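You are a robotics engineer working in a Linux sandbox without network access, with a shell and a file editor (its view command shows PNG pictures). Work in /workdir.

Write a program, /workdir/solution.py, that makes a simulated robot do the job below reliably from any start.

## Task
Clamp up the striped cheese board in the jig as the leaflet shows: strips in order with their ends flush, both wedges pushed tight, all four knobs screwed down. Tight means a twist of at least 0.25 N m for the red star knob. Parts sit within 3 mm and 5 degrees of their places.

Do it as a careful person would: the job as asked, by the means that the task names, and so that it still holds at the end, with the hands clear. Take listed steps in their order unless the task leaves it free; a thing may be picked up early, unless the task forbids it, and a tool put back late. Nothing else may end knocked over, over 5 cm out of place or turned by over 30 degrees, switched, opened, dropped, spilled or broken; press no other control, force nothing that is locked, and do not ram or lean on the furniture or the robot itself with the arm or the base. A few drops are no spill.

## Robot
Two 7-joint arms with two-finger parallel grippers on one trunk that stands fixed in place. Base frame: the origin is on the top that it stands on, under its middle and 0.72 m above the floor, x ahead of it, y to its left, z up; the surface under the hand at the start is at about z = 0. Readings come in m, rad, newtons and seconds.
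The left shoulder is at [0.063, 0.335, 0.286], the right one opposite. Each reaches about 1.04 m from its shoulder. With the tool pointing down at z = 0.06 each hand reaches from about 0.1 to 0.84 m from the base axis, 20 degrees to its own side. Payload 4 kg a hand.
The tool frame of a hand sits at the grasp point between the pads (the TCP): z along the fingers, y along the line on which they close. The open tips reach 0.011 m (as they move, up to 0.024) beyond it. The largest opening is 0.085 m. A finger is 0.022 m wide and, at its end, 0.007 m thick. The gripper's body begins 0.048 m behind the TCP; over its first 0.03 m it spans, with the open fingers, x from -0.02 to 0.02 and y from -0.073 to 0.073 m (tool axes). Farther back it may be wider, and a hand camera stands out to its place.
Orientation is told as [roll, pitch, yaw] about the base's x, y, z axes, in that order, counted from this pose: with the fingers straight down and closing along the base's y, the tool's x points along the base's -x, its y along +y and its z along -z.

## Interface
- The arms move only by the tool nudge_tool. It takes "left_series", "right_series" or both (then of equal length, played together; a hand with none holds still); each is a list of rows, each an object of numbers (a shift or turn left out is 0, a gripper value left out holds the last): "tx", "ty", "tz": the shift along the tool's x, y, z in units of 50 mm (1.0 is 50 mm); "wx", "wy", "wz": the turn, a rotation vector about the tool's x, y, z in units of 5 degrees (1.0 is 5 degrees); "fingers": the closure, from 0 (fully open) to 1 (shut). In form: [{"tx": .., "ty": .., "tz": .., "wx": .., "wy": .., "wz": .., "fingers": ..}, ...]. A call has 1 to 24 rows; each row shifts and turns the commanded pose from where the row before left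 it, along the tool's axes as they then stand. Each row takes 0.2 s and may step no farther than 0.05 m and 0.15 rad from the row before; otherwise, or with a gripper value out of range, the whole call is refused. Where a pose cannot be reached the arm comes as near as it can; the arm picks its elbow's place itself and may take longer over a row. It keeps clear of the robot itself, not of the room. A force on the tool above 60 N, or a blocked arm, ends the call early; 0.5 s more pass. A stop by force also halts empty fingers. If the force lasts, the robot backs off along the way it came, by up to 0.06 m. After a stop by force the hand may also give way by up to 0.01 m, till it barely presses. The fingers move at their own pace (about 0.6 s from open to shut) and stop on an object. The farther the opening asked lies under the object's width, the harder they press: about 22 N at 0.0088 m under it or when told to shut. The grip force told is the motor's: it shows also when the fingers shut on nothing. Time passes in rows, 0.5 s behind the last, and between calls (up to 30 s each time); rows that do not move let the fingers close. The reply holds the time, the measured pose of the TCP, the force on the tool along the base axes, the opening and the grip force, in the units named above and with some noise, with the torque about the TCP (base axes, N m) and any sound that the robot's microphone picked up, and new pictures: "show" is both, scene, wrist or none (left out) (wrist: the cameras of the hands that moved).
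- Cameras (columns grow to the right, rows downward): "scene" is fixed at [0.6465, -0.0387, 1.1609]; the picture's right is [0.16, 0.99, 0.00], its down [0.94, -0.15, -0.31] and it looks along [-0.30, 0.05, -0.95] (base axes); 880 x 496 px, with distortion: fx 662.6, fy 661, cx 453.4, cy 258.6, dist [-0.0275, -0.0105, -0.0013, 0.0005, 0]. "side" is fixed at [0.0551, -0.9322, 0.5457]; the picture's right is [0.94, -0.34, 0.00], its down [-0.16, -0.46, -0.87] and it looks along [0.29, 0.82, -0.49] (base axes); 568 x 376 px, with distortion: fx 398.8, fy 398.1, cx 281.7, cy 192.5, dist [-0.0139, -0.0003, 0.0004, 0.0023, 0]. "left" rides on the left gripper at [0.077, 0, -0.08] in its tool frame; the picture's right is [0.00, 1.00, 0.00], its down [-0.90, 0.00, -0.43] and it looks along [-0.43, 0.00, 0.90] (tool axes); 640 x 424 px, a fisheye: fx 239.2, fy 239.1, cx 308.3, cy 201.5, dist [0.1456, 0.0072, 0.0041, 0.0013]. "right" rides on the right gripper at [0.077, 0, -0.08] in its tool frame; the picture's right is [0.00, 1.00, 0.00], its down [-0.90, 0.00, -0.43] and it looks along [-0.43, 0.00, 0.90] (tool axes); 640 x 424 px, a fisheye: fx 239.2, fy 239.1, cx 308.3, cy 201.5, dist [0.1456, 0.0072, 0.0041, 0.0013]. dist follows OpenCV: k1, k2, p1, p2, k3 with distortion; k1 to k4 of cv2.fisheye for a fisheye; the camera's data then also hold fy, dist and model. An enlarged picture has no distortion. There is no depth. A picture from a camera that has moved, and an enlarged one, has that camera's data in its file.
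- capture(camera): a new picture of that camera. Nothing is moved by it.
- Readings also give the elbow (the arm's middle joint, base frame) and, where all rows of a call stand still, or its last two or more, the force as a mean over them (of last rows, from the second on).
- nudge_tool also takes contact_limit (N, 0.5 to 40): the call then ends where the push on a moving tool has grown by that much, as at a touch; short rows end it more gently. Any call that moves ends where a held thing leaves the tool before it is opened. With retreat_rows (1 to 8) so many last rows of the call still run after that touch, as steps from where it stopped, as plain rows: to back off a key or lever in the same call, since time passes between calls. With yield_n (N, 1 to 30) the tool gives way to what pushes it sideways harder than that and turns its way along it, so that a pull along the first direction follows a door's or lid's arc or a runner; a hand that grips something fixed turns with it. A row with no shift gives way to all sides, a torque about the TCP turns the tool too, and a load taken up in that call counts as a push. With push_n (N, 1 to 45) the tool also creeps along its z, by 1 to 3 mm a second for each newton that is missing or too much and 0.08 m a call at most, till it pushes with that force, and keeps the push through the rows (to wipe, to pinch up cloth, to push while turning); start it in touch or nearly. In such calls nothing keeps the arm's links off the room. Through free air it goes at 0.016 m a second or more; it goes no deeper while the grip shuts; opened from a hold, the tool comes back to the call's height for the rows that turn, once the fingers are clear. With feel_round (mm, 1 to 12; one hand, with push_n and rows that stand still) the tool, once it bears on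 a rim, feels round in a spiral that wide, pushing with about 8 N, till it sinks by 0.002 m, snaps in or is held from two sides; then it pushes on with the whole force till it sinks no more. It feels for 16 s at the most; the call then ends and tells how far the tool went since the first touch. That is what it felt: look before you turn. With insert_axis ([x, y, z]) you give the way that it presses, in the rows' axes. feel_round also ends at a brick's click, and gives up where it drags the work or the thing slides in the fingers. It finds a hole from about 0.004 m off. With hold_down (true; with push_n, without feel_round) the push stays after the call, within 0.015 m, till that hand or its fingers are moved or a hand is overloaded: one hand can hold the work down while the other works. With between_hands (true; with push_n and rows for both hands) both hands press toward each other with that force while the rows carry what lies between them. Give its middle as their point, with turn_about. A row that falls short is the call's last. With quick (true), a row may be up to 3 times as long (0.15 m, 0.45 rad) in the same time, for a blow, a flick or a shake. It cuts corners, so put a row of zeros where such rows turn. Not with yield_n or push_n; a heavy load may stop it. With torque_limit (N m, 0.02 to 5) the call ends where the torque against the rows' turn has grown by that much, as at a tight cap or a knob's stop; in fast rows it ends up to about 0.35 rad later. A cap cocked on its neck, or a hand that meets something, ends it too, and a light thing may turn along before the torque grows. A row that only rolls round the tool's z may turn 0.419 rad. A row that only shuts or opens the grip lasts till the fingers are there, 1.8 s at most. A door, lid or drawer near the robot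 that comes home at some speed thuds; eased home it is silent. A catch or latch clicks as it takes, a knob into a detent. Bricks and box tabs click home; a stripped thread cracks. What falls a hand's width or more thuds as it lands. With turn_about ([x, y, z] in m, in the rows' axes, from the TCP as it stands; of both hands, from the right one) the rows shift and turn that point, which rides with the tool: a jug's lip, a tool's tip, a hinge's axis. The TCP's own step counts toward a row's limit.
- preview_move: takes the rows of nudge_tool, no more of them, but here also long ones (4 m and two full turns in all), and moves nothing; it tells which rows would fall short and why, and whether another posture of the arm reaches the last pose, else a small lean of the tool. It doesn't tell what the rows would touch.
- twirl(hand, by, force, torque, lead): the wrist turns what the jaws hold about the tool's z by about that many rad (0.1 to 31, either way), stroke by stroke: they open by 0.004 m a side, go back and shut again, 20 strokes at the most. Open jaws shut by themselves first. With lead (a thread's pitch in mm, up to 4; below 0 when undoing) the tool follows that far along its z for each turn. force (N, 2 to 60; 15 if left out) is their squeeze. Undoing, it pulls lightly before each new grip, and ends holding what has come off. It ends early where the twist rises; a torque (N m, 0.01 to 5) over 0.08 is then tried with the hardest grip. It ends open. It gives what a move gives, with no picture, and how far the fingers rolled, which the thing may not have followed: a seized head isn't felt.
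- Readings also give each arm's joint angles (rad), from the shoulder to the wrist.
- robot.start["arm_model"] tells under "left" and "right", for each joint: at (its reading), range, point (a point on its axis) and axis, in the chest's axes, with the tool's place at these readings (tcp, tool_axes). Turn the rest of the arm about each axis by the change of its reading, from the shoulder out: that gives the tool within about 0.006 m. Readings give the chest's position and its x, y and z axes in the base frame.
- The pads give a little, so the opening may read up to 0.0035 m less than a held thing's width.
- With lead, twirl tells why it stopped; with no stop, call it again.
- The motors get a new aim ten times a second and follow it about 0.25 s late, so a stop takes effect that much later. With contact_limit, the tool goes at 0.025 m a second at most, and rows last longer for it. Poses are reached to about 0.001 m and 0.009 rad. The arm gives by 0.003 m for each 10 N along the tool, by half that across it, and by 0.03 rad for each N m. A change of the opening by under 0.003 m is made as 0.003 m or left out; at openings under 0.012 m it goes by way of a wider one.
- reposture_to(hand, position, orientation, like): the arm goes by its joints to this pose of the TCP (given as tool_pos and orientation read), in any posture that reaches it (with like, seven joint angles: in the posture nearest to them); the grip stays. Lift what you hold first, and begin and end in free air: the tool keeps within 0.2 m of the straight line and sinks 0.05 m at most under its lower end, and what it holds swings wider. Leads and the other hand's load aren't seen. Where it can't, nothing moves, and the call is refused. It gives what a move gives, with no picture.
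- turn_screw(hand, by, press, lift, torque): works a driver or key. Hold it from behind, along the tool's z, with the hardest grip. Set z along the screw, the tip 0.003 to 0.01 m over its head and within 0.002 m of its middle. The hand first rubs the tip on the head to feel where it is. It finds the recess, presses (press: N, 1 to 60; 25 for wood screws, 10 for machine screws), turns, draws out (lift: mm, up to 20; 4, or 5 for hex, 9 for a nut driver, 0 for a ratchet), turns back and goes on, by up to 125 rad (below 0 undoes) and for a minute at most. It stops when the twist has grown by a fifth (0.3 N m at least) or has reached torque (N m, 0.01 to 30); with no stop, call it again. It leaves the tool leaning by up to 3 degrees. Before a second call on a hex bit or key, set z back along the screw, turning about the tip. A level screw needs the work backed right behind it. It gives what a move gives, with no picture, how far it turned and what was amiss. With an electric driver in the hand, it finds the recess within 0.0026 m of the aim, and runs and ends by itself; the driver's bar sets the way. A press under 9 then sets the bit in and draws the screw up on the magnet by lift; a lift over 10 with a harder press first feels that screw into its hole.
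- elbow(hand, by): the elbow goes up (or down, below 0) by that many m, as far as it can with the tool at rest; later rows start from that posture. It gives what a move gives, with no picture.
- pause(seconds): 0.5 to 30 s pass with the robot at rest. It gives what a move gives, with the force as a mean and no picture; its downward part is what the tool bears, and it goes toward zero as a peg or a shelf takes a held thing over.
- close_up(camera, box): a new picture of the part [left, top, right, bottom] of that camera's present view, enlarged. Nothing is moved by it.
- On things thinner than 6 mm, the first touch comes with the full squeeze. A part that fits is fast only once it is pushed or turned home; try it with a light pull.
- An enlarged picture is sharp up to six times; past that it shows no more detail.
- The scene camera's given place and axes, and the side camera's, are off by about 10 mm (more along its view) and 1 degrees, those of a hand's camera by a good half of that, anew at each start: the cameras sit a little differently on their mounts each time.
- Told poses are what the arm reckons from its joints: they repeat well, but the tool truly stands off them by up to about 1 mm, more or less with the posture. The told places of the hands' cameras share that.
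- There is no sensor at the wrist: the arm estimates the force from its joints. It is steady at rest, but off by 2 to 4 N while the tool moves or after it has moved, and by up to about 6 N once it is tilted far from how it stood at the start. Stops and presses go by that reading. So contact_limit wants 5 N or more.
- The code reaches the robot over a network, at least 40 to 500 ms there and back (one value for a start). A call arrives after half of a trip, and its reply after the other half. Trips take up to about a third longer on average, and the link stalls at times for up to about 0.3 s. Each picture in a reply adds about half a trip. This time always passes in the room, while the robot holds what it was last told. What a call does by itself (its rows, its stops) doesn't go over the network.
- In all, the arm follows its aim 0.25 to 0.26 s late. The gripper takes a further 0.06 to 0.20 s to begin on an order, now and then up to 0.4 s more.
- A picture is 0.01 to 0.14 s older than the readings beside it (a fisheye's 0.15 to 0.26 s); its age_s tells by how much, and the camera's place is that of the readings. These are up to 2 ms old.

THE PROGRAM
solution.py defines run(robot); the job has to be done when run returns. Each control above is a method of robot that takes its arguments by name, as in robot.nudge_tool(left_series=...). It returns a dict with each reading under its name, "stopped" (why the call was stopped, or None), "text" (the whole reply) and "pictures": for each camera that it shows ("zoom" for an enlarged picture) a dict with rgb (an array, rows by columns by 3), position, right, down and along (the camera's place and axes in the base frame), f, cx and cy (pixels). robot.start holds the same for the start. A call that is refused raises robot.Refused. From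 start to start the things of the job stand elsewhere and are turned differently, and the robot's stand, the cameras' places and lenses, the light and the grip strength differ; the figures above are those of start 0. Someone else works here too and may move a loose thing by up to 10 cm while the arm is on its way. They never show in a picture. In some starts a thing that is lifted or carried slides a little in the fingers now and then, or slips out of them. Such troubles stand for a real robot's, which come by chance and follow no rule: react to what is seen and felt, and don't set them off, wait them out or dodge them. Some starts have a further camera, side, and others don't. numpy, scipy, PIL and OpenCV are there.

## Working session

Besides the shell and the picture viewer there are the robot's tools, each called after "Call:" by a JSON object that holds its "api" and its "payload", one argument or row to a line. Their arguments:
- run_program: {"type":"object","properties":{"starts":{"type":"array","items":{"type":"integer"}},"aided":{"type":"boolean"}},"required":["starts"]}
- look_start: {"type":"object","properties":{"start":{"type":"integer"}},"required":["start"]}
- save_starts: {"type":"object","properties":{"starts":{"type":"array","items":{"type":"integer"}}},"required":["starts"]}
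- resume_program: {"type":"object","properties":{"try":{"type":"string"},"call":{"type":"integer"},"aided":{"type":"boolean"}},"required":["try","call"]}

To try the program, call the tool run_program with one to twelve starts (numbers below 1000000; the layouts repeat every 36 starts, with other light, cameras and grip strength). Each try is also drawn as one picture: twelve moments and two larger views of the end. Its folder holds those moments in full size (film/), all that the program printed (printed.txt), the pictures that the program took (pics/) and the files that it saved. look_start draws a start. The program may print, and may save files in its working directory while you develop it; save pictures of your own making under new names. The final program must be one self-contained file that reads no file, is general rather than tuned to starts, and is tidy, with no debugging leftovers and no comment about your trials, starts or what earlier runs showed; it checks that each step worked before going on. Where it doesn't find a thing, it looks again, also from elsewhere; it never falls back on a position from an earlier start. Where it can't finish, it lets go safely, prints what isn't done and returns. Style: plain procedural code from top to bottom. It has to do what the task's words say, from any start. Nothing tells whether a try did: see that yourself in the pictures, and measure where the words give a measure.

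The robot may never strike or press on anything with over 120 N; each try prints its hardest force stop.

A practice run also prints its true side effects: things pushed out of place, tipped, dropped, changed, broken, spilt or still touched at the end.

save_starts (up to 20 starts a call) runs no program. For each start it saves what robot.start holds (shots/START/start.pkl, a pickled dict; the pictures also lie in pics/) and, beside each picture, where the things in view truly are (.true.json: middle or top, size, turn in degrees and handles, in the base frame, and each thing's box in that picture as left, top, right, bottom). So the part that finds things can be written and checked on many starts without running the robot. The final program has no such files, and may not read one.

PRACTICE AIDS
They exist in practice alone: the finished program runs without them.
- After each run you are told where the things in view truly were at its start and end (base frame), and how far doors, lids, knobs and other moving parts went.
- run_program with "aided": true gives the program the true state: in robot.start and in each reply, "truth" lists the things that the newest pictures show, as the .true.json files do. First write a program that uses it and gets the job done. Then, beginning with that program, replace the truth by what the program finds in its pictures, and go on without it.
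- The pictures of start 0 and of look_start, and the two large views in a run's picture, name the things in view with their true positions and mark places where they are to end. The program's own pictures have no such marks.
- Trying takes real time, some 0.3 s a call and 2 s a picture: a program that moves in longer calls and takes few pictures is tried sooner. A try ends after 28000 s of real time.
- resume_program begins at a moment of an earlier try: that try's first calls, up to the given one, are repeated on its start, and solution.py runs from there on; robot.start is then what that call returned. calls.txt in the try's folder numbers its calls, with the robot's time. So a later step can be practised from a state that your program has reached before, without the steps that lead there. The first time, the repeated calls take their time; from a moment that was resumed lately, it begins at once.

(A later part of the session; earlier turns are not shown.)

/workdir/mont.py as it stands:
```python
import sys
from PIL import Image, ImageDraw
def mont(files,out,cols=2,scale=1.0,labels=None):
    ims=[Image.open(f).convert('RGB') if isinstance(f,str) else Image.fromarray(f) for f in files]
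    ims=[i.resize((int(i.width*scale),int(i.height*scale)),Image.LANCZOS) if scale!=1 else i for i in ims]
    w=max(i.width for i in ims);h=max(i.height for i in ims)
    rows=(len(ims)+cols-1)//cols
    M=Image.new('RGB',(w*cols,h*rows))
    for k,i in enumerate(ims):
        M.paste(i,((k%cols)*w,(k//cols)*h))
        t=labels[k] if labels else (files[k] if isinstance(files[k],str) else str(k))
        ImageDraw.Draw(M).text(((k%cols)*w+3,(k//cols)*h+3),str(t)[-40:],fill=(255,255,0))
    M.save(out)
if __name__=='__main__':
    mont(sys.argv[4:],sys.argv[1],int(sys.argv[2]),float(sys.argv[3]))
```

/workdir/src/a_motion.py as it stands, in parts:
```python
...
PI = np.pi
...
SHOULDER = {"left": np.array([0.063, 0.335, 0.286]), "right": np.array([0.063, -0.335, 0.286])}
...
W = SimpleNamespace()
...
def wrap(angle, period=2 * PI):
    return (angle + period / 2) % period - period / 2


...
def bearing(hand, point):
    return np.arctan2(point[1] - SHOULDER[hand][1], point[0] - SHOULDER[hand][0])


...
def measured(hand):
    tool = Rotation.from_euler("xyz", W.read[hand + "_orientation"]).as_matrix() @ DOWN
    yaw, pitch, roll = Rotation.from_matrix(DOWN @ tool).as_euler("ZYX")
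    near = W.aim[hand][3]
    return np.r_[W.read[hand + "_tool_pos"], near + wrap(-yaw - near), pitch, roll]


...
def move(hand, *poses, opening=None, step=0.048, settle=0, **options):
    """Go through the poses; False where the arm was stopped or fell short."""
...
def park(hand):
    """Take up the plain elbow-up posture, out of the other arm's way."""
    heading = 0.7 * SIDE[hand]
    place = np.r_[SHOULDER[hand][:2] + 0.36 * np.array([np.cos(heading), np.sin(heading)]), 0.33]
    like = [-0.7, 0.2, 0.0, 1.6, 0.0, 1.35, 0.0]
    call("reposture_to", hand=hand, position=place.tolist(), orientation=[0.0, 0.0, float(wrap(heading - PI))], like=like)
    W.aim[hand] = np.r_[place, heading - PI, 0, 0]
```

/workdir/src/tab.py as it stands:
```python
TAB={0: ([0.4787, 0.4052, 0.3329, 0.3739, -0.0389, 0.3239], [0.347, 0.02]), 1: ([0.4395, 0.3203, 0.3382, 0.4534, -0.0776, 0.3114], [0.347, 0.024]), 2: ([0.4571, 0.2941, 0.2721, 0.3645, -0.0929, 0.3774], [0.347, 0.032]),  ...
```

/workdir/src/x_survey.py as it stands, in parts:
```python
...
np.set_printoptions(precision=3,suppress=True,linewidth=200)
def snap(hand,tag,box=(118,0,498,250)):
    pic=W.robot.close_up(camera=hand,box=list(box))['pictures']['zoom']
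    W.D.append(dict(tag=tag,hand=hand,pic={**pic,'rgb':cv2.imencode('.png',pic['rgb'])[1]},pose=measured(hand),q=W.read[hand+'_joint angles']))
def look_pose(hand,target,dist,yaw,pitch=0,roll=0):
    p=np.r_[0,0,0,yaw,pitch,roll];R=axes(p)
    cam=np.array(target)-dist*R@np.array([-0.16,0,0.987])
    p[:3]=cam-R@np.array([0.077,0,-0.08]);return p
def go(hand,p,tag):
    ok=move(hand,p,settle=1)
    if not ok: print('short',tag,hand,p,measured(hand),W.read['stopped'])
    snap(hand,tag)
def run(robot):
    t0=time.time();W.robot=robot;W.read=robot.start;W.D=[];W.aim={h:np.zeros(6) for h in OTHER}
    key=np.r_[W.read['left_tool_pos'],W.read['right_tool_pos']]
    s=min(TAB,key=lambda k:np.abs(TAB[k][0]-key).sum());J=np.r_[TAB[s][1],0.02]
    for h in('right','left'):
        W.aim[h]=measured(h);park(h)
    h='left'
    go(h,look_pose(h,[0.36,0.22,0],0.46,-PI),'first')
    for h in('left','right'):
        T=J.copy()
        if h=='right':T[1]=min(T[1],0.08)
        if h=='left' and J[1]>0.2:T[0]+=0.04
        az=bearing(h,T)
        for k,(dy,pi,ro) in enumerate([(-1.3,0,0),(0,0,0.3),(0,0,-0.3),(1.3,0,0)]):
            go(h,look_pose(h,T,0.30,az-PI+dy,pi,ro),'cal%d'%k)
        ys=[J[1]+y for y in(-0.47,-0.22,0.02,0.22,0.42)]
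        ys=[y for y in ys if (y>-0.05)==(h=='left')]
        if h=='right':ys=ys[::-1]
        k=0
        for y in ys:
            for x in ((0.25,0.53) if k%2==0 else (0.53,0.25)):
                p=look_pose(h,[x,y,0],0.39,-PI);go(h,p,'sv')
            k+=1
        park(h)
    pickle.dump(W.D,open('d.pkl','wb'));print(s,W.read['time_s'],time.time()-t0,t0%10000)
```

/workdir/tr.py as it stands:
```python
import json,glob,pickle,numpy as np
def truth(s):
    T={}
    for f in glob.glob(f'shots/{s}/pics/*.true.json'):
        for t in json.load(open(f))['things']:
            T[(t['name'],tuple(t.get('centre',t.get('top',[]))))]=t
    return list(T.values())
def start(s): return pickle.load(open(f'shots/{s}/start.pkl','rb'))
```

```bash
cd /workdir && cat > ld.py <<'EOF'
import pickle,cv2,glob,numpy as np
def load(run):
    D=pickle.load(open(run+'/d.pkl','rb'))
    for d in D:
        if d['pic']['rgb'].ndim<3: d['pic']['rgb']=cv2.imdecode(d['pic']['rgb'],1)
    return D
EOF
cat > sh.py <<'EOF'
import sys,glob
from mont import mont
from ld import load
run=sorted(glob.glob('runs/%s'%sys.argv[1]))[-1]
D=load(run)
idx=eval(sys.argv[2]) if len(sys.argv)>2 else range(len(D))
mont([D[i]['pic']['rgb'] for i in idx],'v/a.png',int(sys.argv[3]) if len(sys.argv)>3 else 4,float(sys.argv[4]) if len(sys.argv)>4 else 0.7,labels=['%d %s'%(i,D[i]['tag']) for i in idx])
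EOF
python3 sh.py 010_start2; python3 -c "
from ld import *
np.set_printoptions(precision=3,suppress=True,linewidth=200)
for d in load('runs/010_start2'): print(d['tag'],d['pose'],d['q'],d['pic']['rgb'].shape,d['pic']['f'],d['pic']['cx'],d['pic']['cy'])"
```

```text
first [ 0.356  0.22   0.374 -3.141 -0.002  0.002] [-0.124, 0.023, -0.487, 1.625, 0.012, 1.499, -0.363] (640, 640, 3) 299.6 320.5 454.8
cal0 [ 0.362  0.056  0.236 -5.26  -0.004  0.   ] [0.094, 0.459, -0.925, 1.71, 0.396, 1.173, 0.991] (640, 640, 3) 299.6 320.5 454.8
cal1 [ 0.28   0.01   0.226 -3.96   0.002  0.302] [0.787, 0.403, -0.553, 1.747, 0.501, 1.244, -0.71] (640, 640, 3) 299.6 320.5 454.8
cal2 [ 0.374  0.097  0.226 -3.957  0.003 -0.304] [-0.066, 0.44, -0.681, 1.731, -0.026, 1.129, 0.251] (640, 640, 3) 299.6 320.5 454.8
cal3 [ 0.321  0.019  0.236 -2.656  0.    -0.005] [0.595, 0.326, -0.361, 1.731, 0.127, 1.103, -1.484] (640, 640, 3) 299.6 320.5 454.8
sv [ 0.236  0.053  0.305 -3.138  0.002 -0.002] [0.555, 0.087, -0.485, 1.787, 0.044, 1.276, -1.054] (640, 640, 3) 299.6 320.5 454.8
sv [ 0.516  0.052  0.304 -3.138 -0.002  0.   ] [0.365, 0.581, -0.351, 1.103, 0.188, 1.489, -0.681] (640, 640, 3) 299.6 320.5 454.8
sv [ 0.515  0.252  0.305 -3.138  0.002 -0.002] [-0.038, 0.396, -0.311, 1.391, 0.12, 1.372, -0.278] (640, 640, 3) 299.6 320.5 454.8
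sv [ 0.235  0.253  0.304 -3.138  0.002  0.   ] [-0.096, -0.29, -0.347, 2.084, -0.099, 1.332, -0.218] (640, 640, 3) 299.6 320.5 454.8
sv [ 0.235  0.453  0.304 -3.136  0.    -0.002] [-0.237, -0.234, 0.288, 2.059, 0.066, 1.307, 0.497] (640, 640, 3) 299.6 320.5 454.8
sv [ 0.516  0.452  0.304 -3.138  0.     0.   ] [-0.134, 0.398, 0.199, 1.368, -0.077, 1.382, 0.328] (640, 640, 3) 299.6 320.5 454.8
cal0 [ 0.319  0.043  0.236 -3.532  0.     0.   ] [0.511, 0.499, -0.689, 1.56, 0.332, 1.203, -1.653] (640, 640, 3) 299.6 320.5 454.8
cal1 [ 0.38  -0.03   0.227 -2.234  0.003  0.298] [-0.103, 0.733, -1.166, 1.576, 0.386, 1.234, -0.161] (640, 640, 3) 299.6 320.5 454.8
cal2 [ 0.278  0.048  0.227 -2.229  0.005 -0.3  ] [0.698, 0.592, -0.878, 1.593, 0.703, 1.398, -0.827] (640, 640, 3) 299.6 320.5 454.8
cal3 [ 0.364  0.009  0.236 -0.927  0.     0.002] [0.127, 0.796, -1.353, 1.545, 0.78, 1.435, 0.689] (640, 640, 3) 299.6 320.5 454.8
sv [ 0.236 -0.188  0.305 -3.138  0.002  0.   ] [-0.682, -0.38, -0.908, 2.007, -0.304, 1.382, -0.127] (640, 640, 3) 299.6 320.5 454.8
sv [ 0.516 -0.188  0.305 -3.138  0.     0.   ] [-0.274, 0.614, -1.058, 1.318, 0.527, 1.501, -0.731] (640, 640, 3) 299.6 320.5 454.8
sv [ 0.516 -0.439  0.305 -3.138  0.     0.002] [-0.846, 0.618, -1.117, 1.347, 0.548, 1.503, -0.222] (640, 640, 3) 299.6 320.5 454.8
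sv [ 0.236 -0.439  0.305 -3.138  0.002  0.   ] [-2.217, 0.511, -2.208, 2.044, 0.408, 1.429, -0.115] (640, 640, 3) 299.6 320.5 454.8
```

View /workdir/v/a.png

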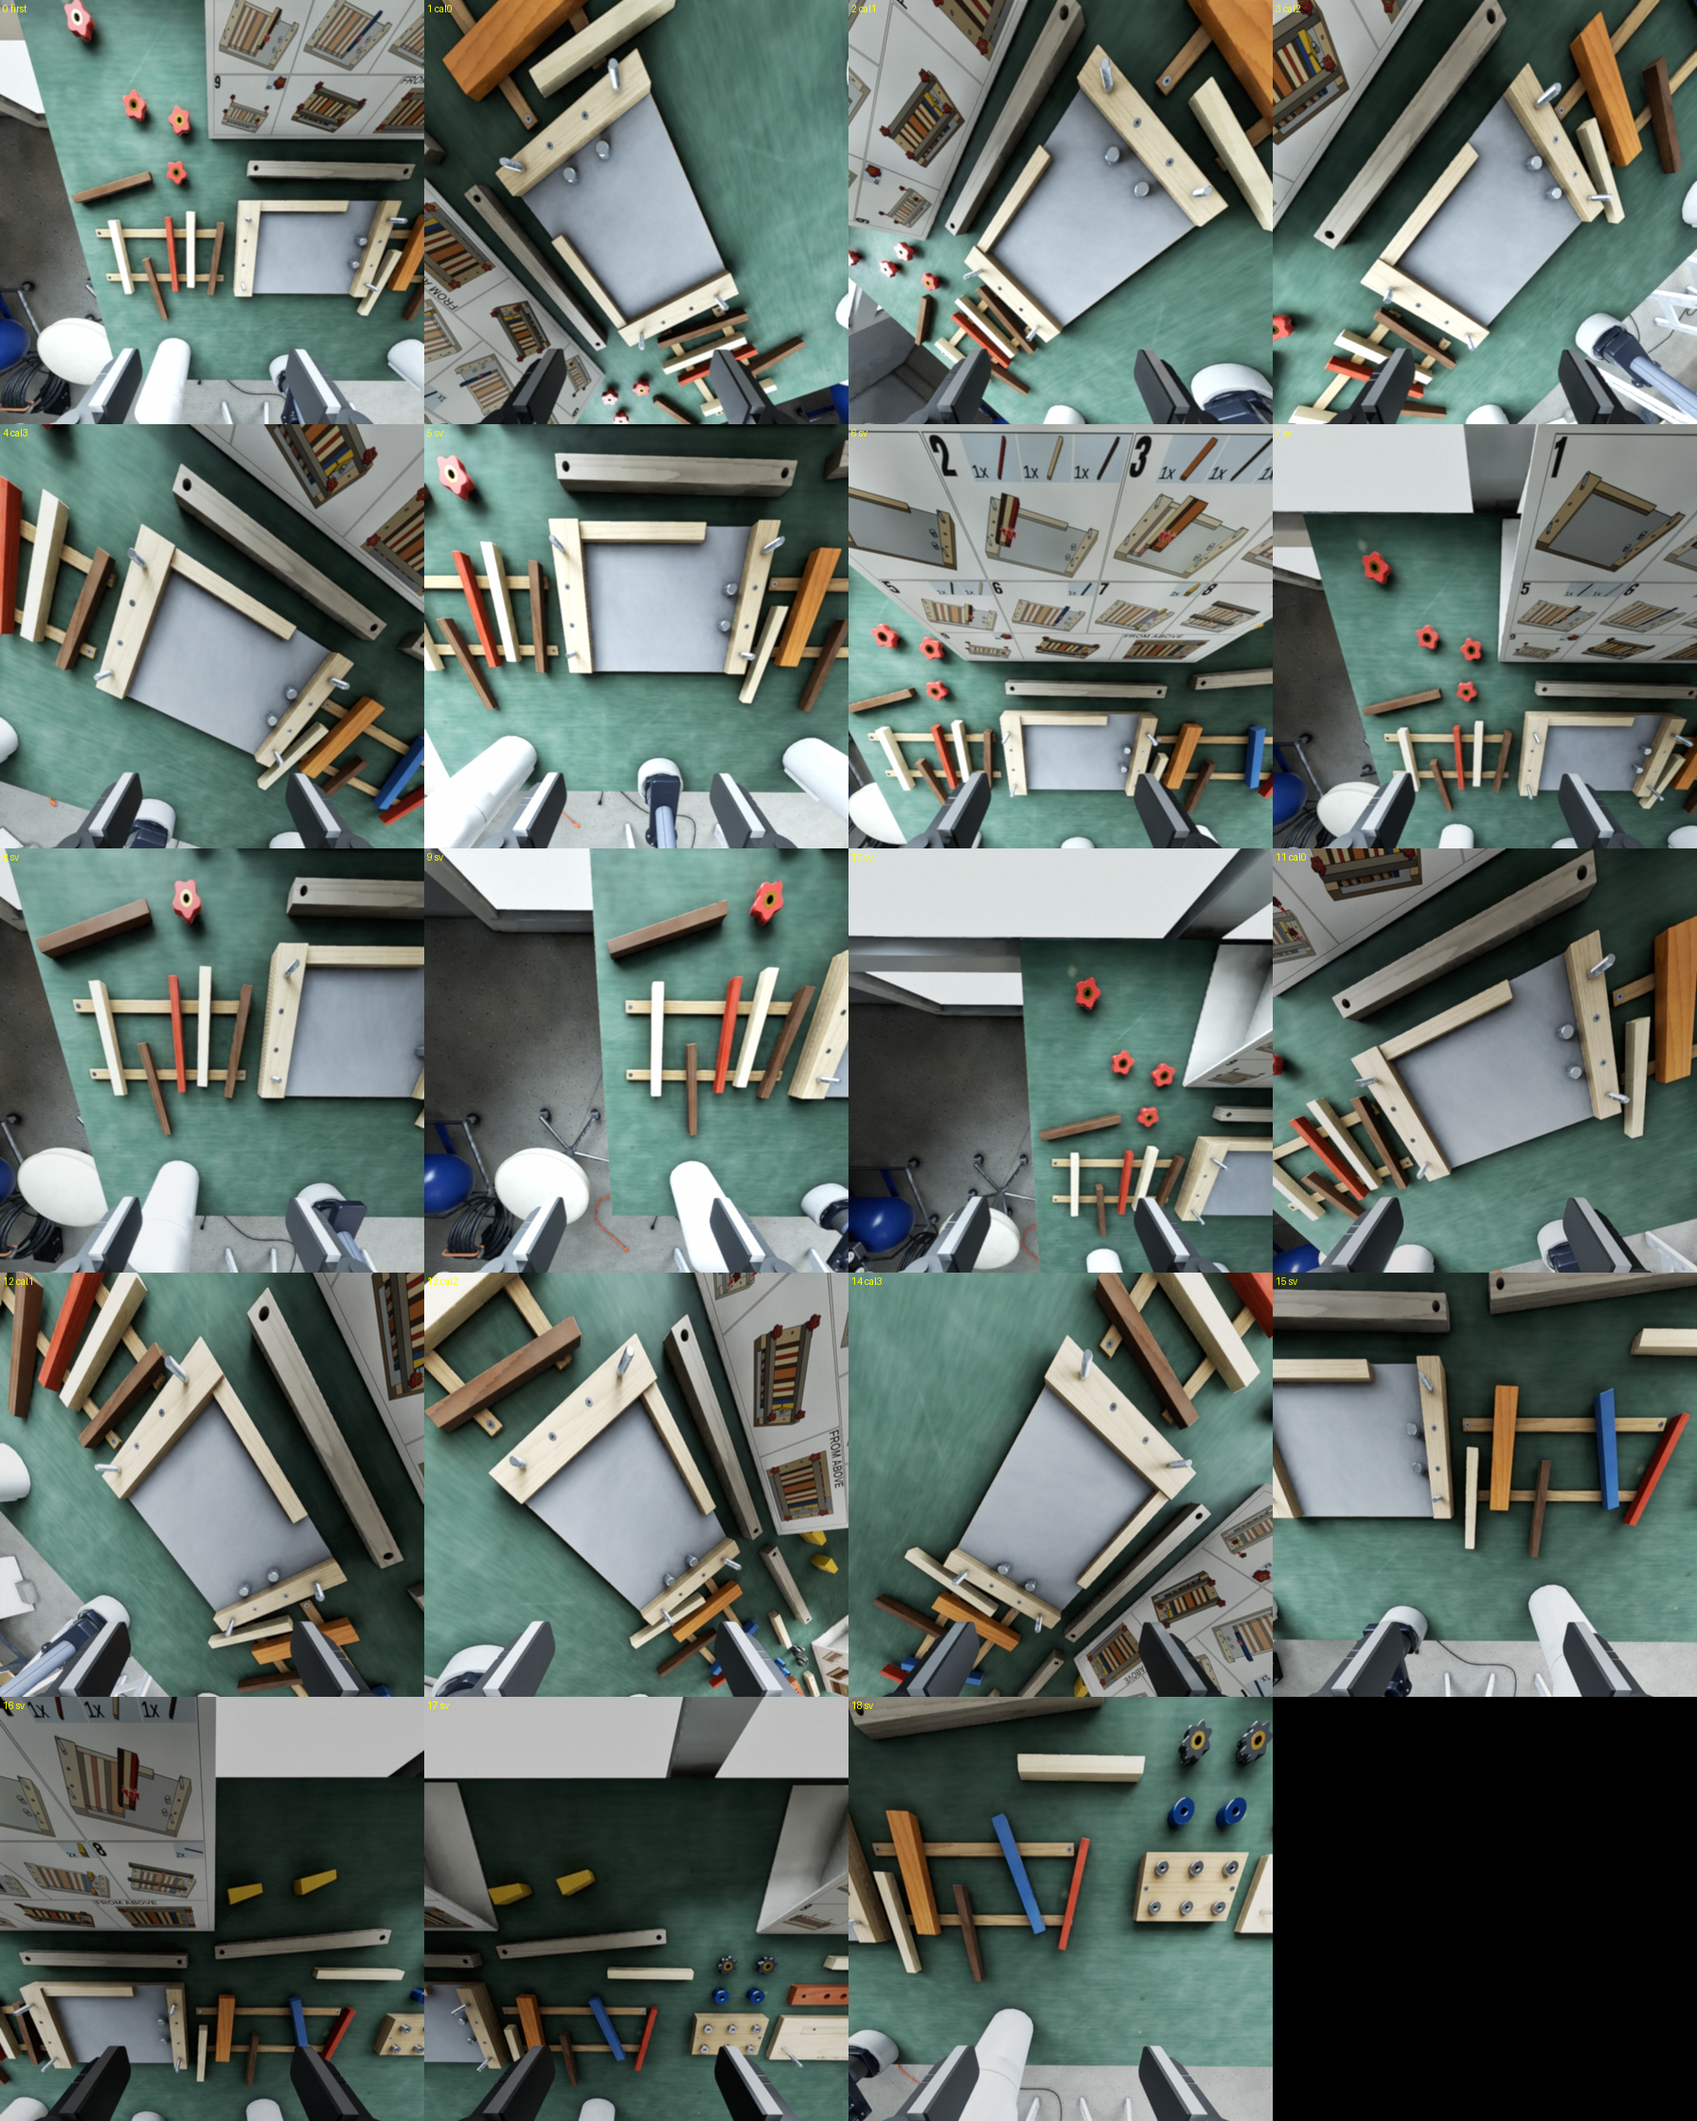

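```bash
cd /workdir && python3 - <<'EOF'
import pickle,numpy as np
from tr import *
J=pickle.load(open('J.pkl','rb'))
T={}
for s in range(36):
    parts=[(t['name'],t['centre'],t['yaw'],t['size']) for t in truth(s)]
    T[s]=([float(x) for x in list(start(s)['left_tool_pos'])+list(start(s)['right_tool_pos'])],[0.347,float(J[s][2])],parts)
open('src/tab.py','w').write('TAB='+repr(T)+'\n')
print(T[1][2]);print([len(T[s][2]) for s in T])
EOF
python3 - <<'EOF'
s=open('/workdir/src/x_survey.py').read()
s=s.replace("def snap(hand,tag,box=(118,0,498,250)):","def snap(hand,tag,box=(143,0,473,210)):")
s=s.replace("pose=measured(hand),","pose=measured(hand),width=W.read[hand+'_gripper_width'],")
s=s.replace("""        park(h)
    pickle""","""        for name,c,yaw,size in TAB[s][2]:
            c=np.array(c)
            if (c[1]>-0.02)!=(h=='left') or not 0.26<np.linalg.norm((c-SHOULDER[h])[:2])<0.66: continue
            a=np.radians(yaw)+(PI/2 if size[1]>size[0] else 0);m=bearing(h,c)-PI;a=m+wrap(a-m,PI)
            u=-np.array([np.cos(a),np.sin(a),0])
            if c[0]>0.5 and abs(c[1]-J[1])<0.3 and u[0]>0.3: continue
            p=np.r_[c[0],c[1],0.17,a,0,0];p[:3]-=0.07*u
            move(h,[*W.aim[h][:2],0.2]);move(h,p,settle=1,opening=0.085);snap(h,'a '+name,(158,0,458,250))
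            move(h,[c[0],c[1],0.11],settle=2,opening=0.04);snap(h,'b '+name,(158,30,458,330))
        move(h,[*W.aim[h][:2],0.3],opening=0.085)
        park(h)
    pickle""")
s=s.replace("go(h,look_pose(h,[0.36,0.22,0],0.46,-PI),'first')","move(h,look_pose(h,[0.36,0.26,0],0.46,-PI),settle=1);snap(h,'first',(108,0,508,250))")
open('/workdir/src/x_survey.py','w').write(s)
EOF
cat src/a_motion.py src/tab.py src/x_survey.py > solution.py
```

```text
[('walnut strip', [0.344, 0.348, 0.016], -86.0, [0.014, 0.16, 0.019]), ('maple strip', [0.171, -0.431, 0.01], 105.0, [0.016, 0.16, 0.019]), ('padauk strip', [0.25, 0.3, 0.014], 86.0, [0.012, 0.16, 0.019]), ('maple strip', [0.469, -0.424, 0.01], 174.0, [0.016, 0.16, 0.019]), ('walnut strip', [0.335, 0.47, 0.016], -87.0, [0.014, 0.16, 0.019]), ('cherry strip', [0.267, -0.253, 0.015], 117.0, [0.03, 0.16, 0.019]), ('walnut strip', [0.223, 0.203, 0.013], 90.0, [0.014, 0.16, 0.019]), ('maple strip', [0.328, 0.401, 0.016], -86.0, [0.016, 0.16, 0.019]), ('padauk strip', [0.622, -0.339, 0.01], -149.0, [0.012, 0.16, 0.019]), ('maple strip', [0.321, 0.258, 0.016], -91.0, [0.016, 0.16, 0.019]), ('walnut strip', [0.25, -0.144, 0.007], 94.0, [0.014, 0.16, 0.019]), ('pressure bar', [0.396, -0.407, 0.014], -168.0, [0.018, 0.16, 0.018]), ('yellow wedge', [0.316, -0.364, 0.016], 87.0, [0.021, 0.05, 0.032]), ('clamping caul', [0.485, -0.004, 0.012], -89.0, [0.296, 0.022, 0.024]), ('yellow wedge', [0.441, -0.203, 0.016], -83.0, [0.021, 0.05, 0.032]), ('clamping caul', [0.536, -0.345, 0.012], -93.0, [0.296, 0.022, 0.024])]
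[16, 16, 16, 16, 16, 16, 16, 16, 16, 16, 16, 16, 16, 16, 16, 16, 16, 16, 16, 16, 16, 16, 16, 16, 16, 16, 16, 16, 16, 16, 16, 16, 16, 16, 16, 16]
```

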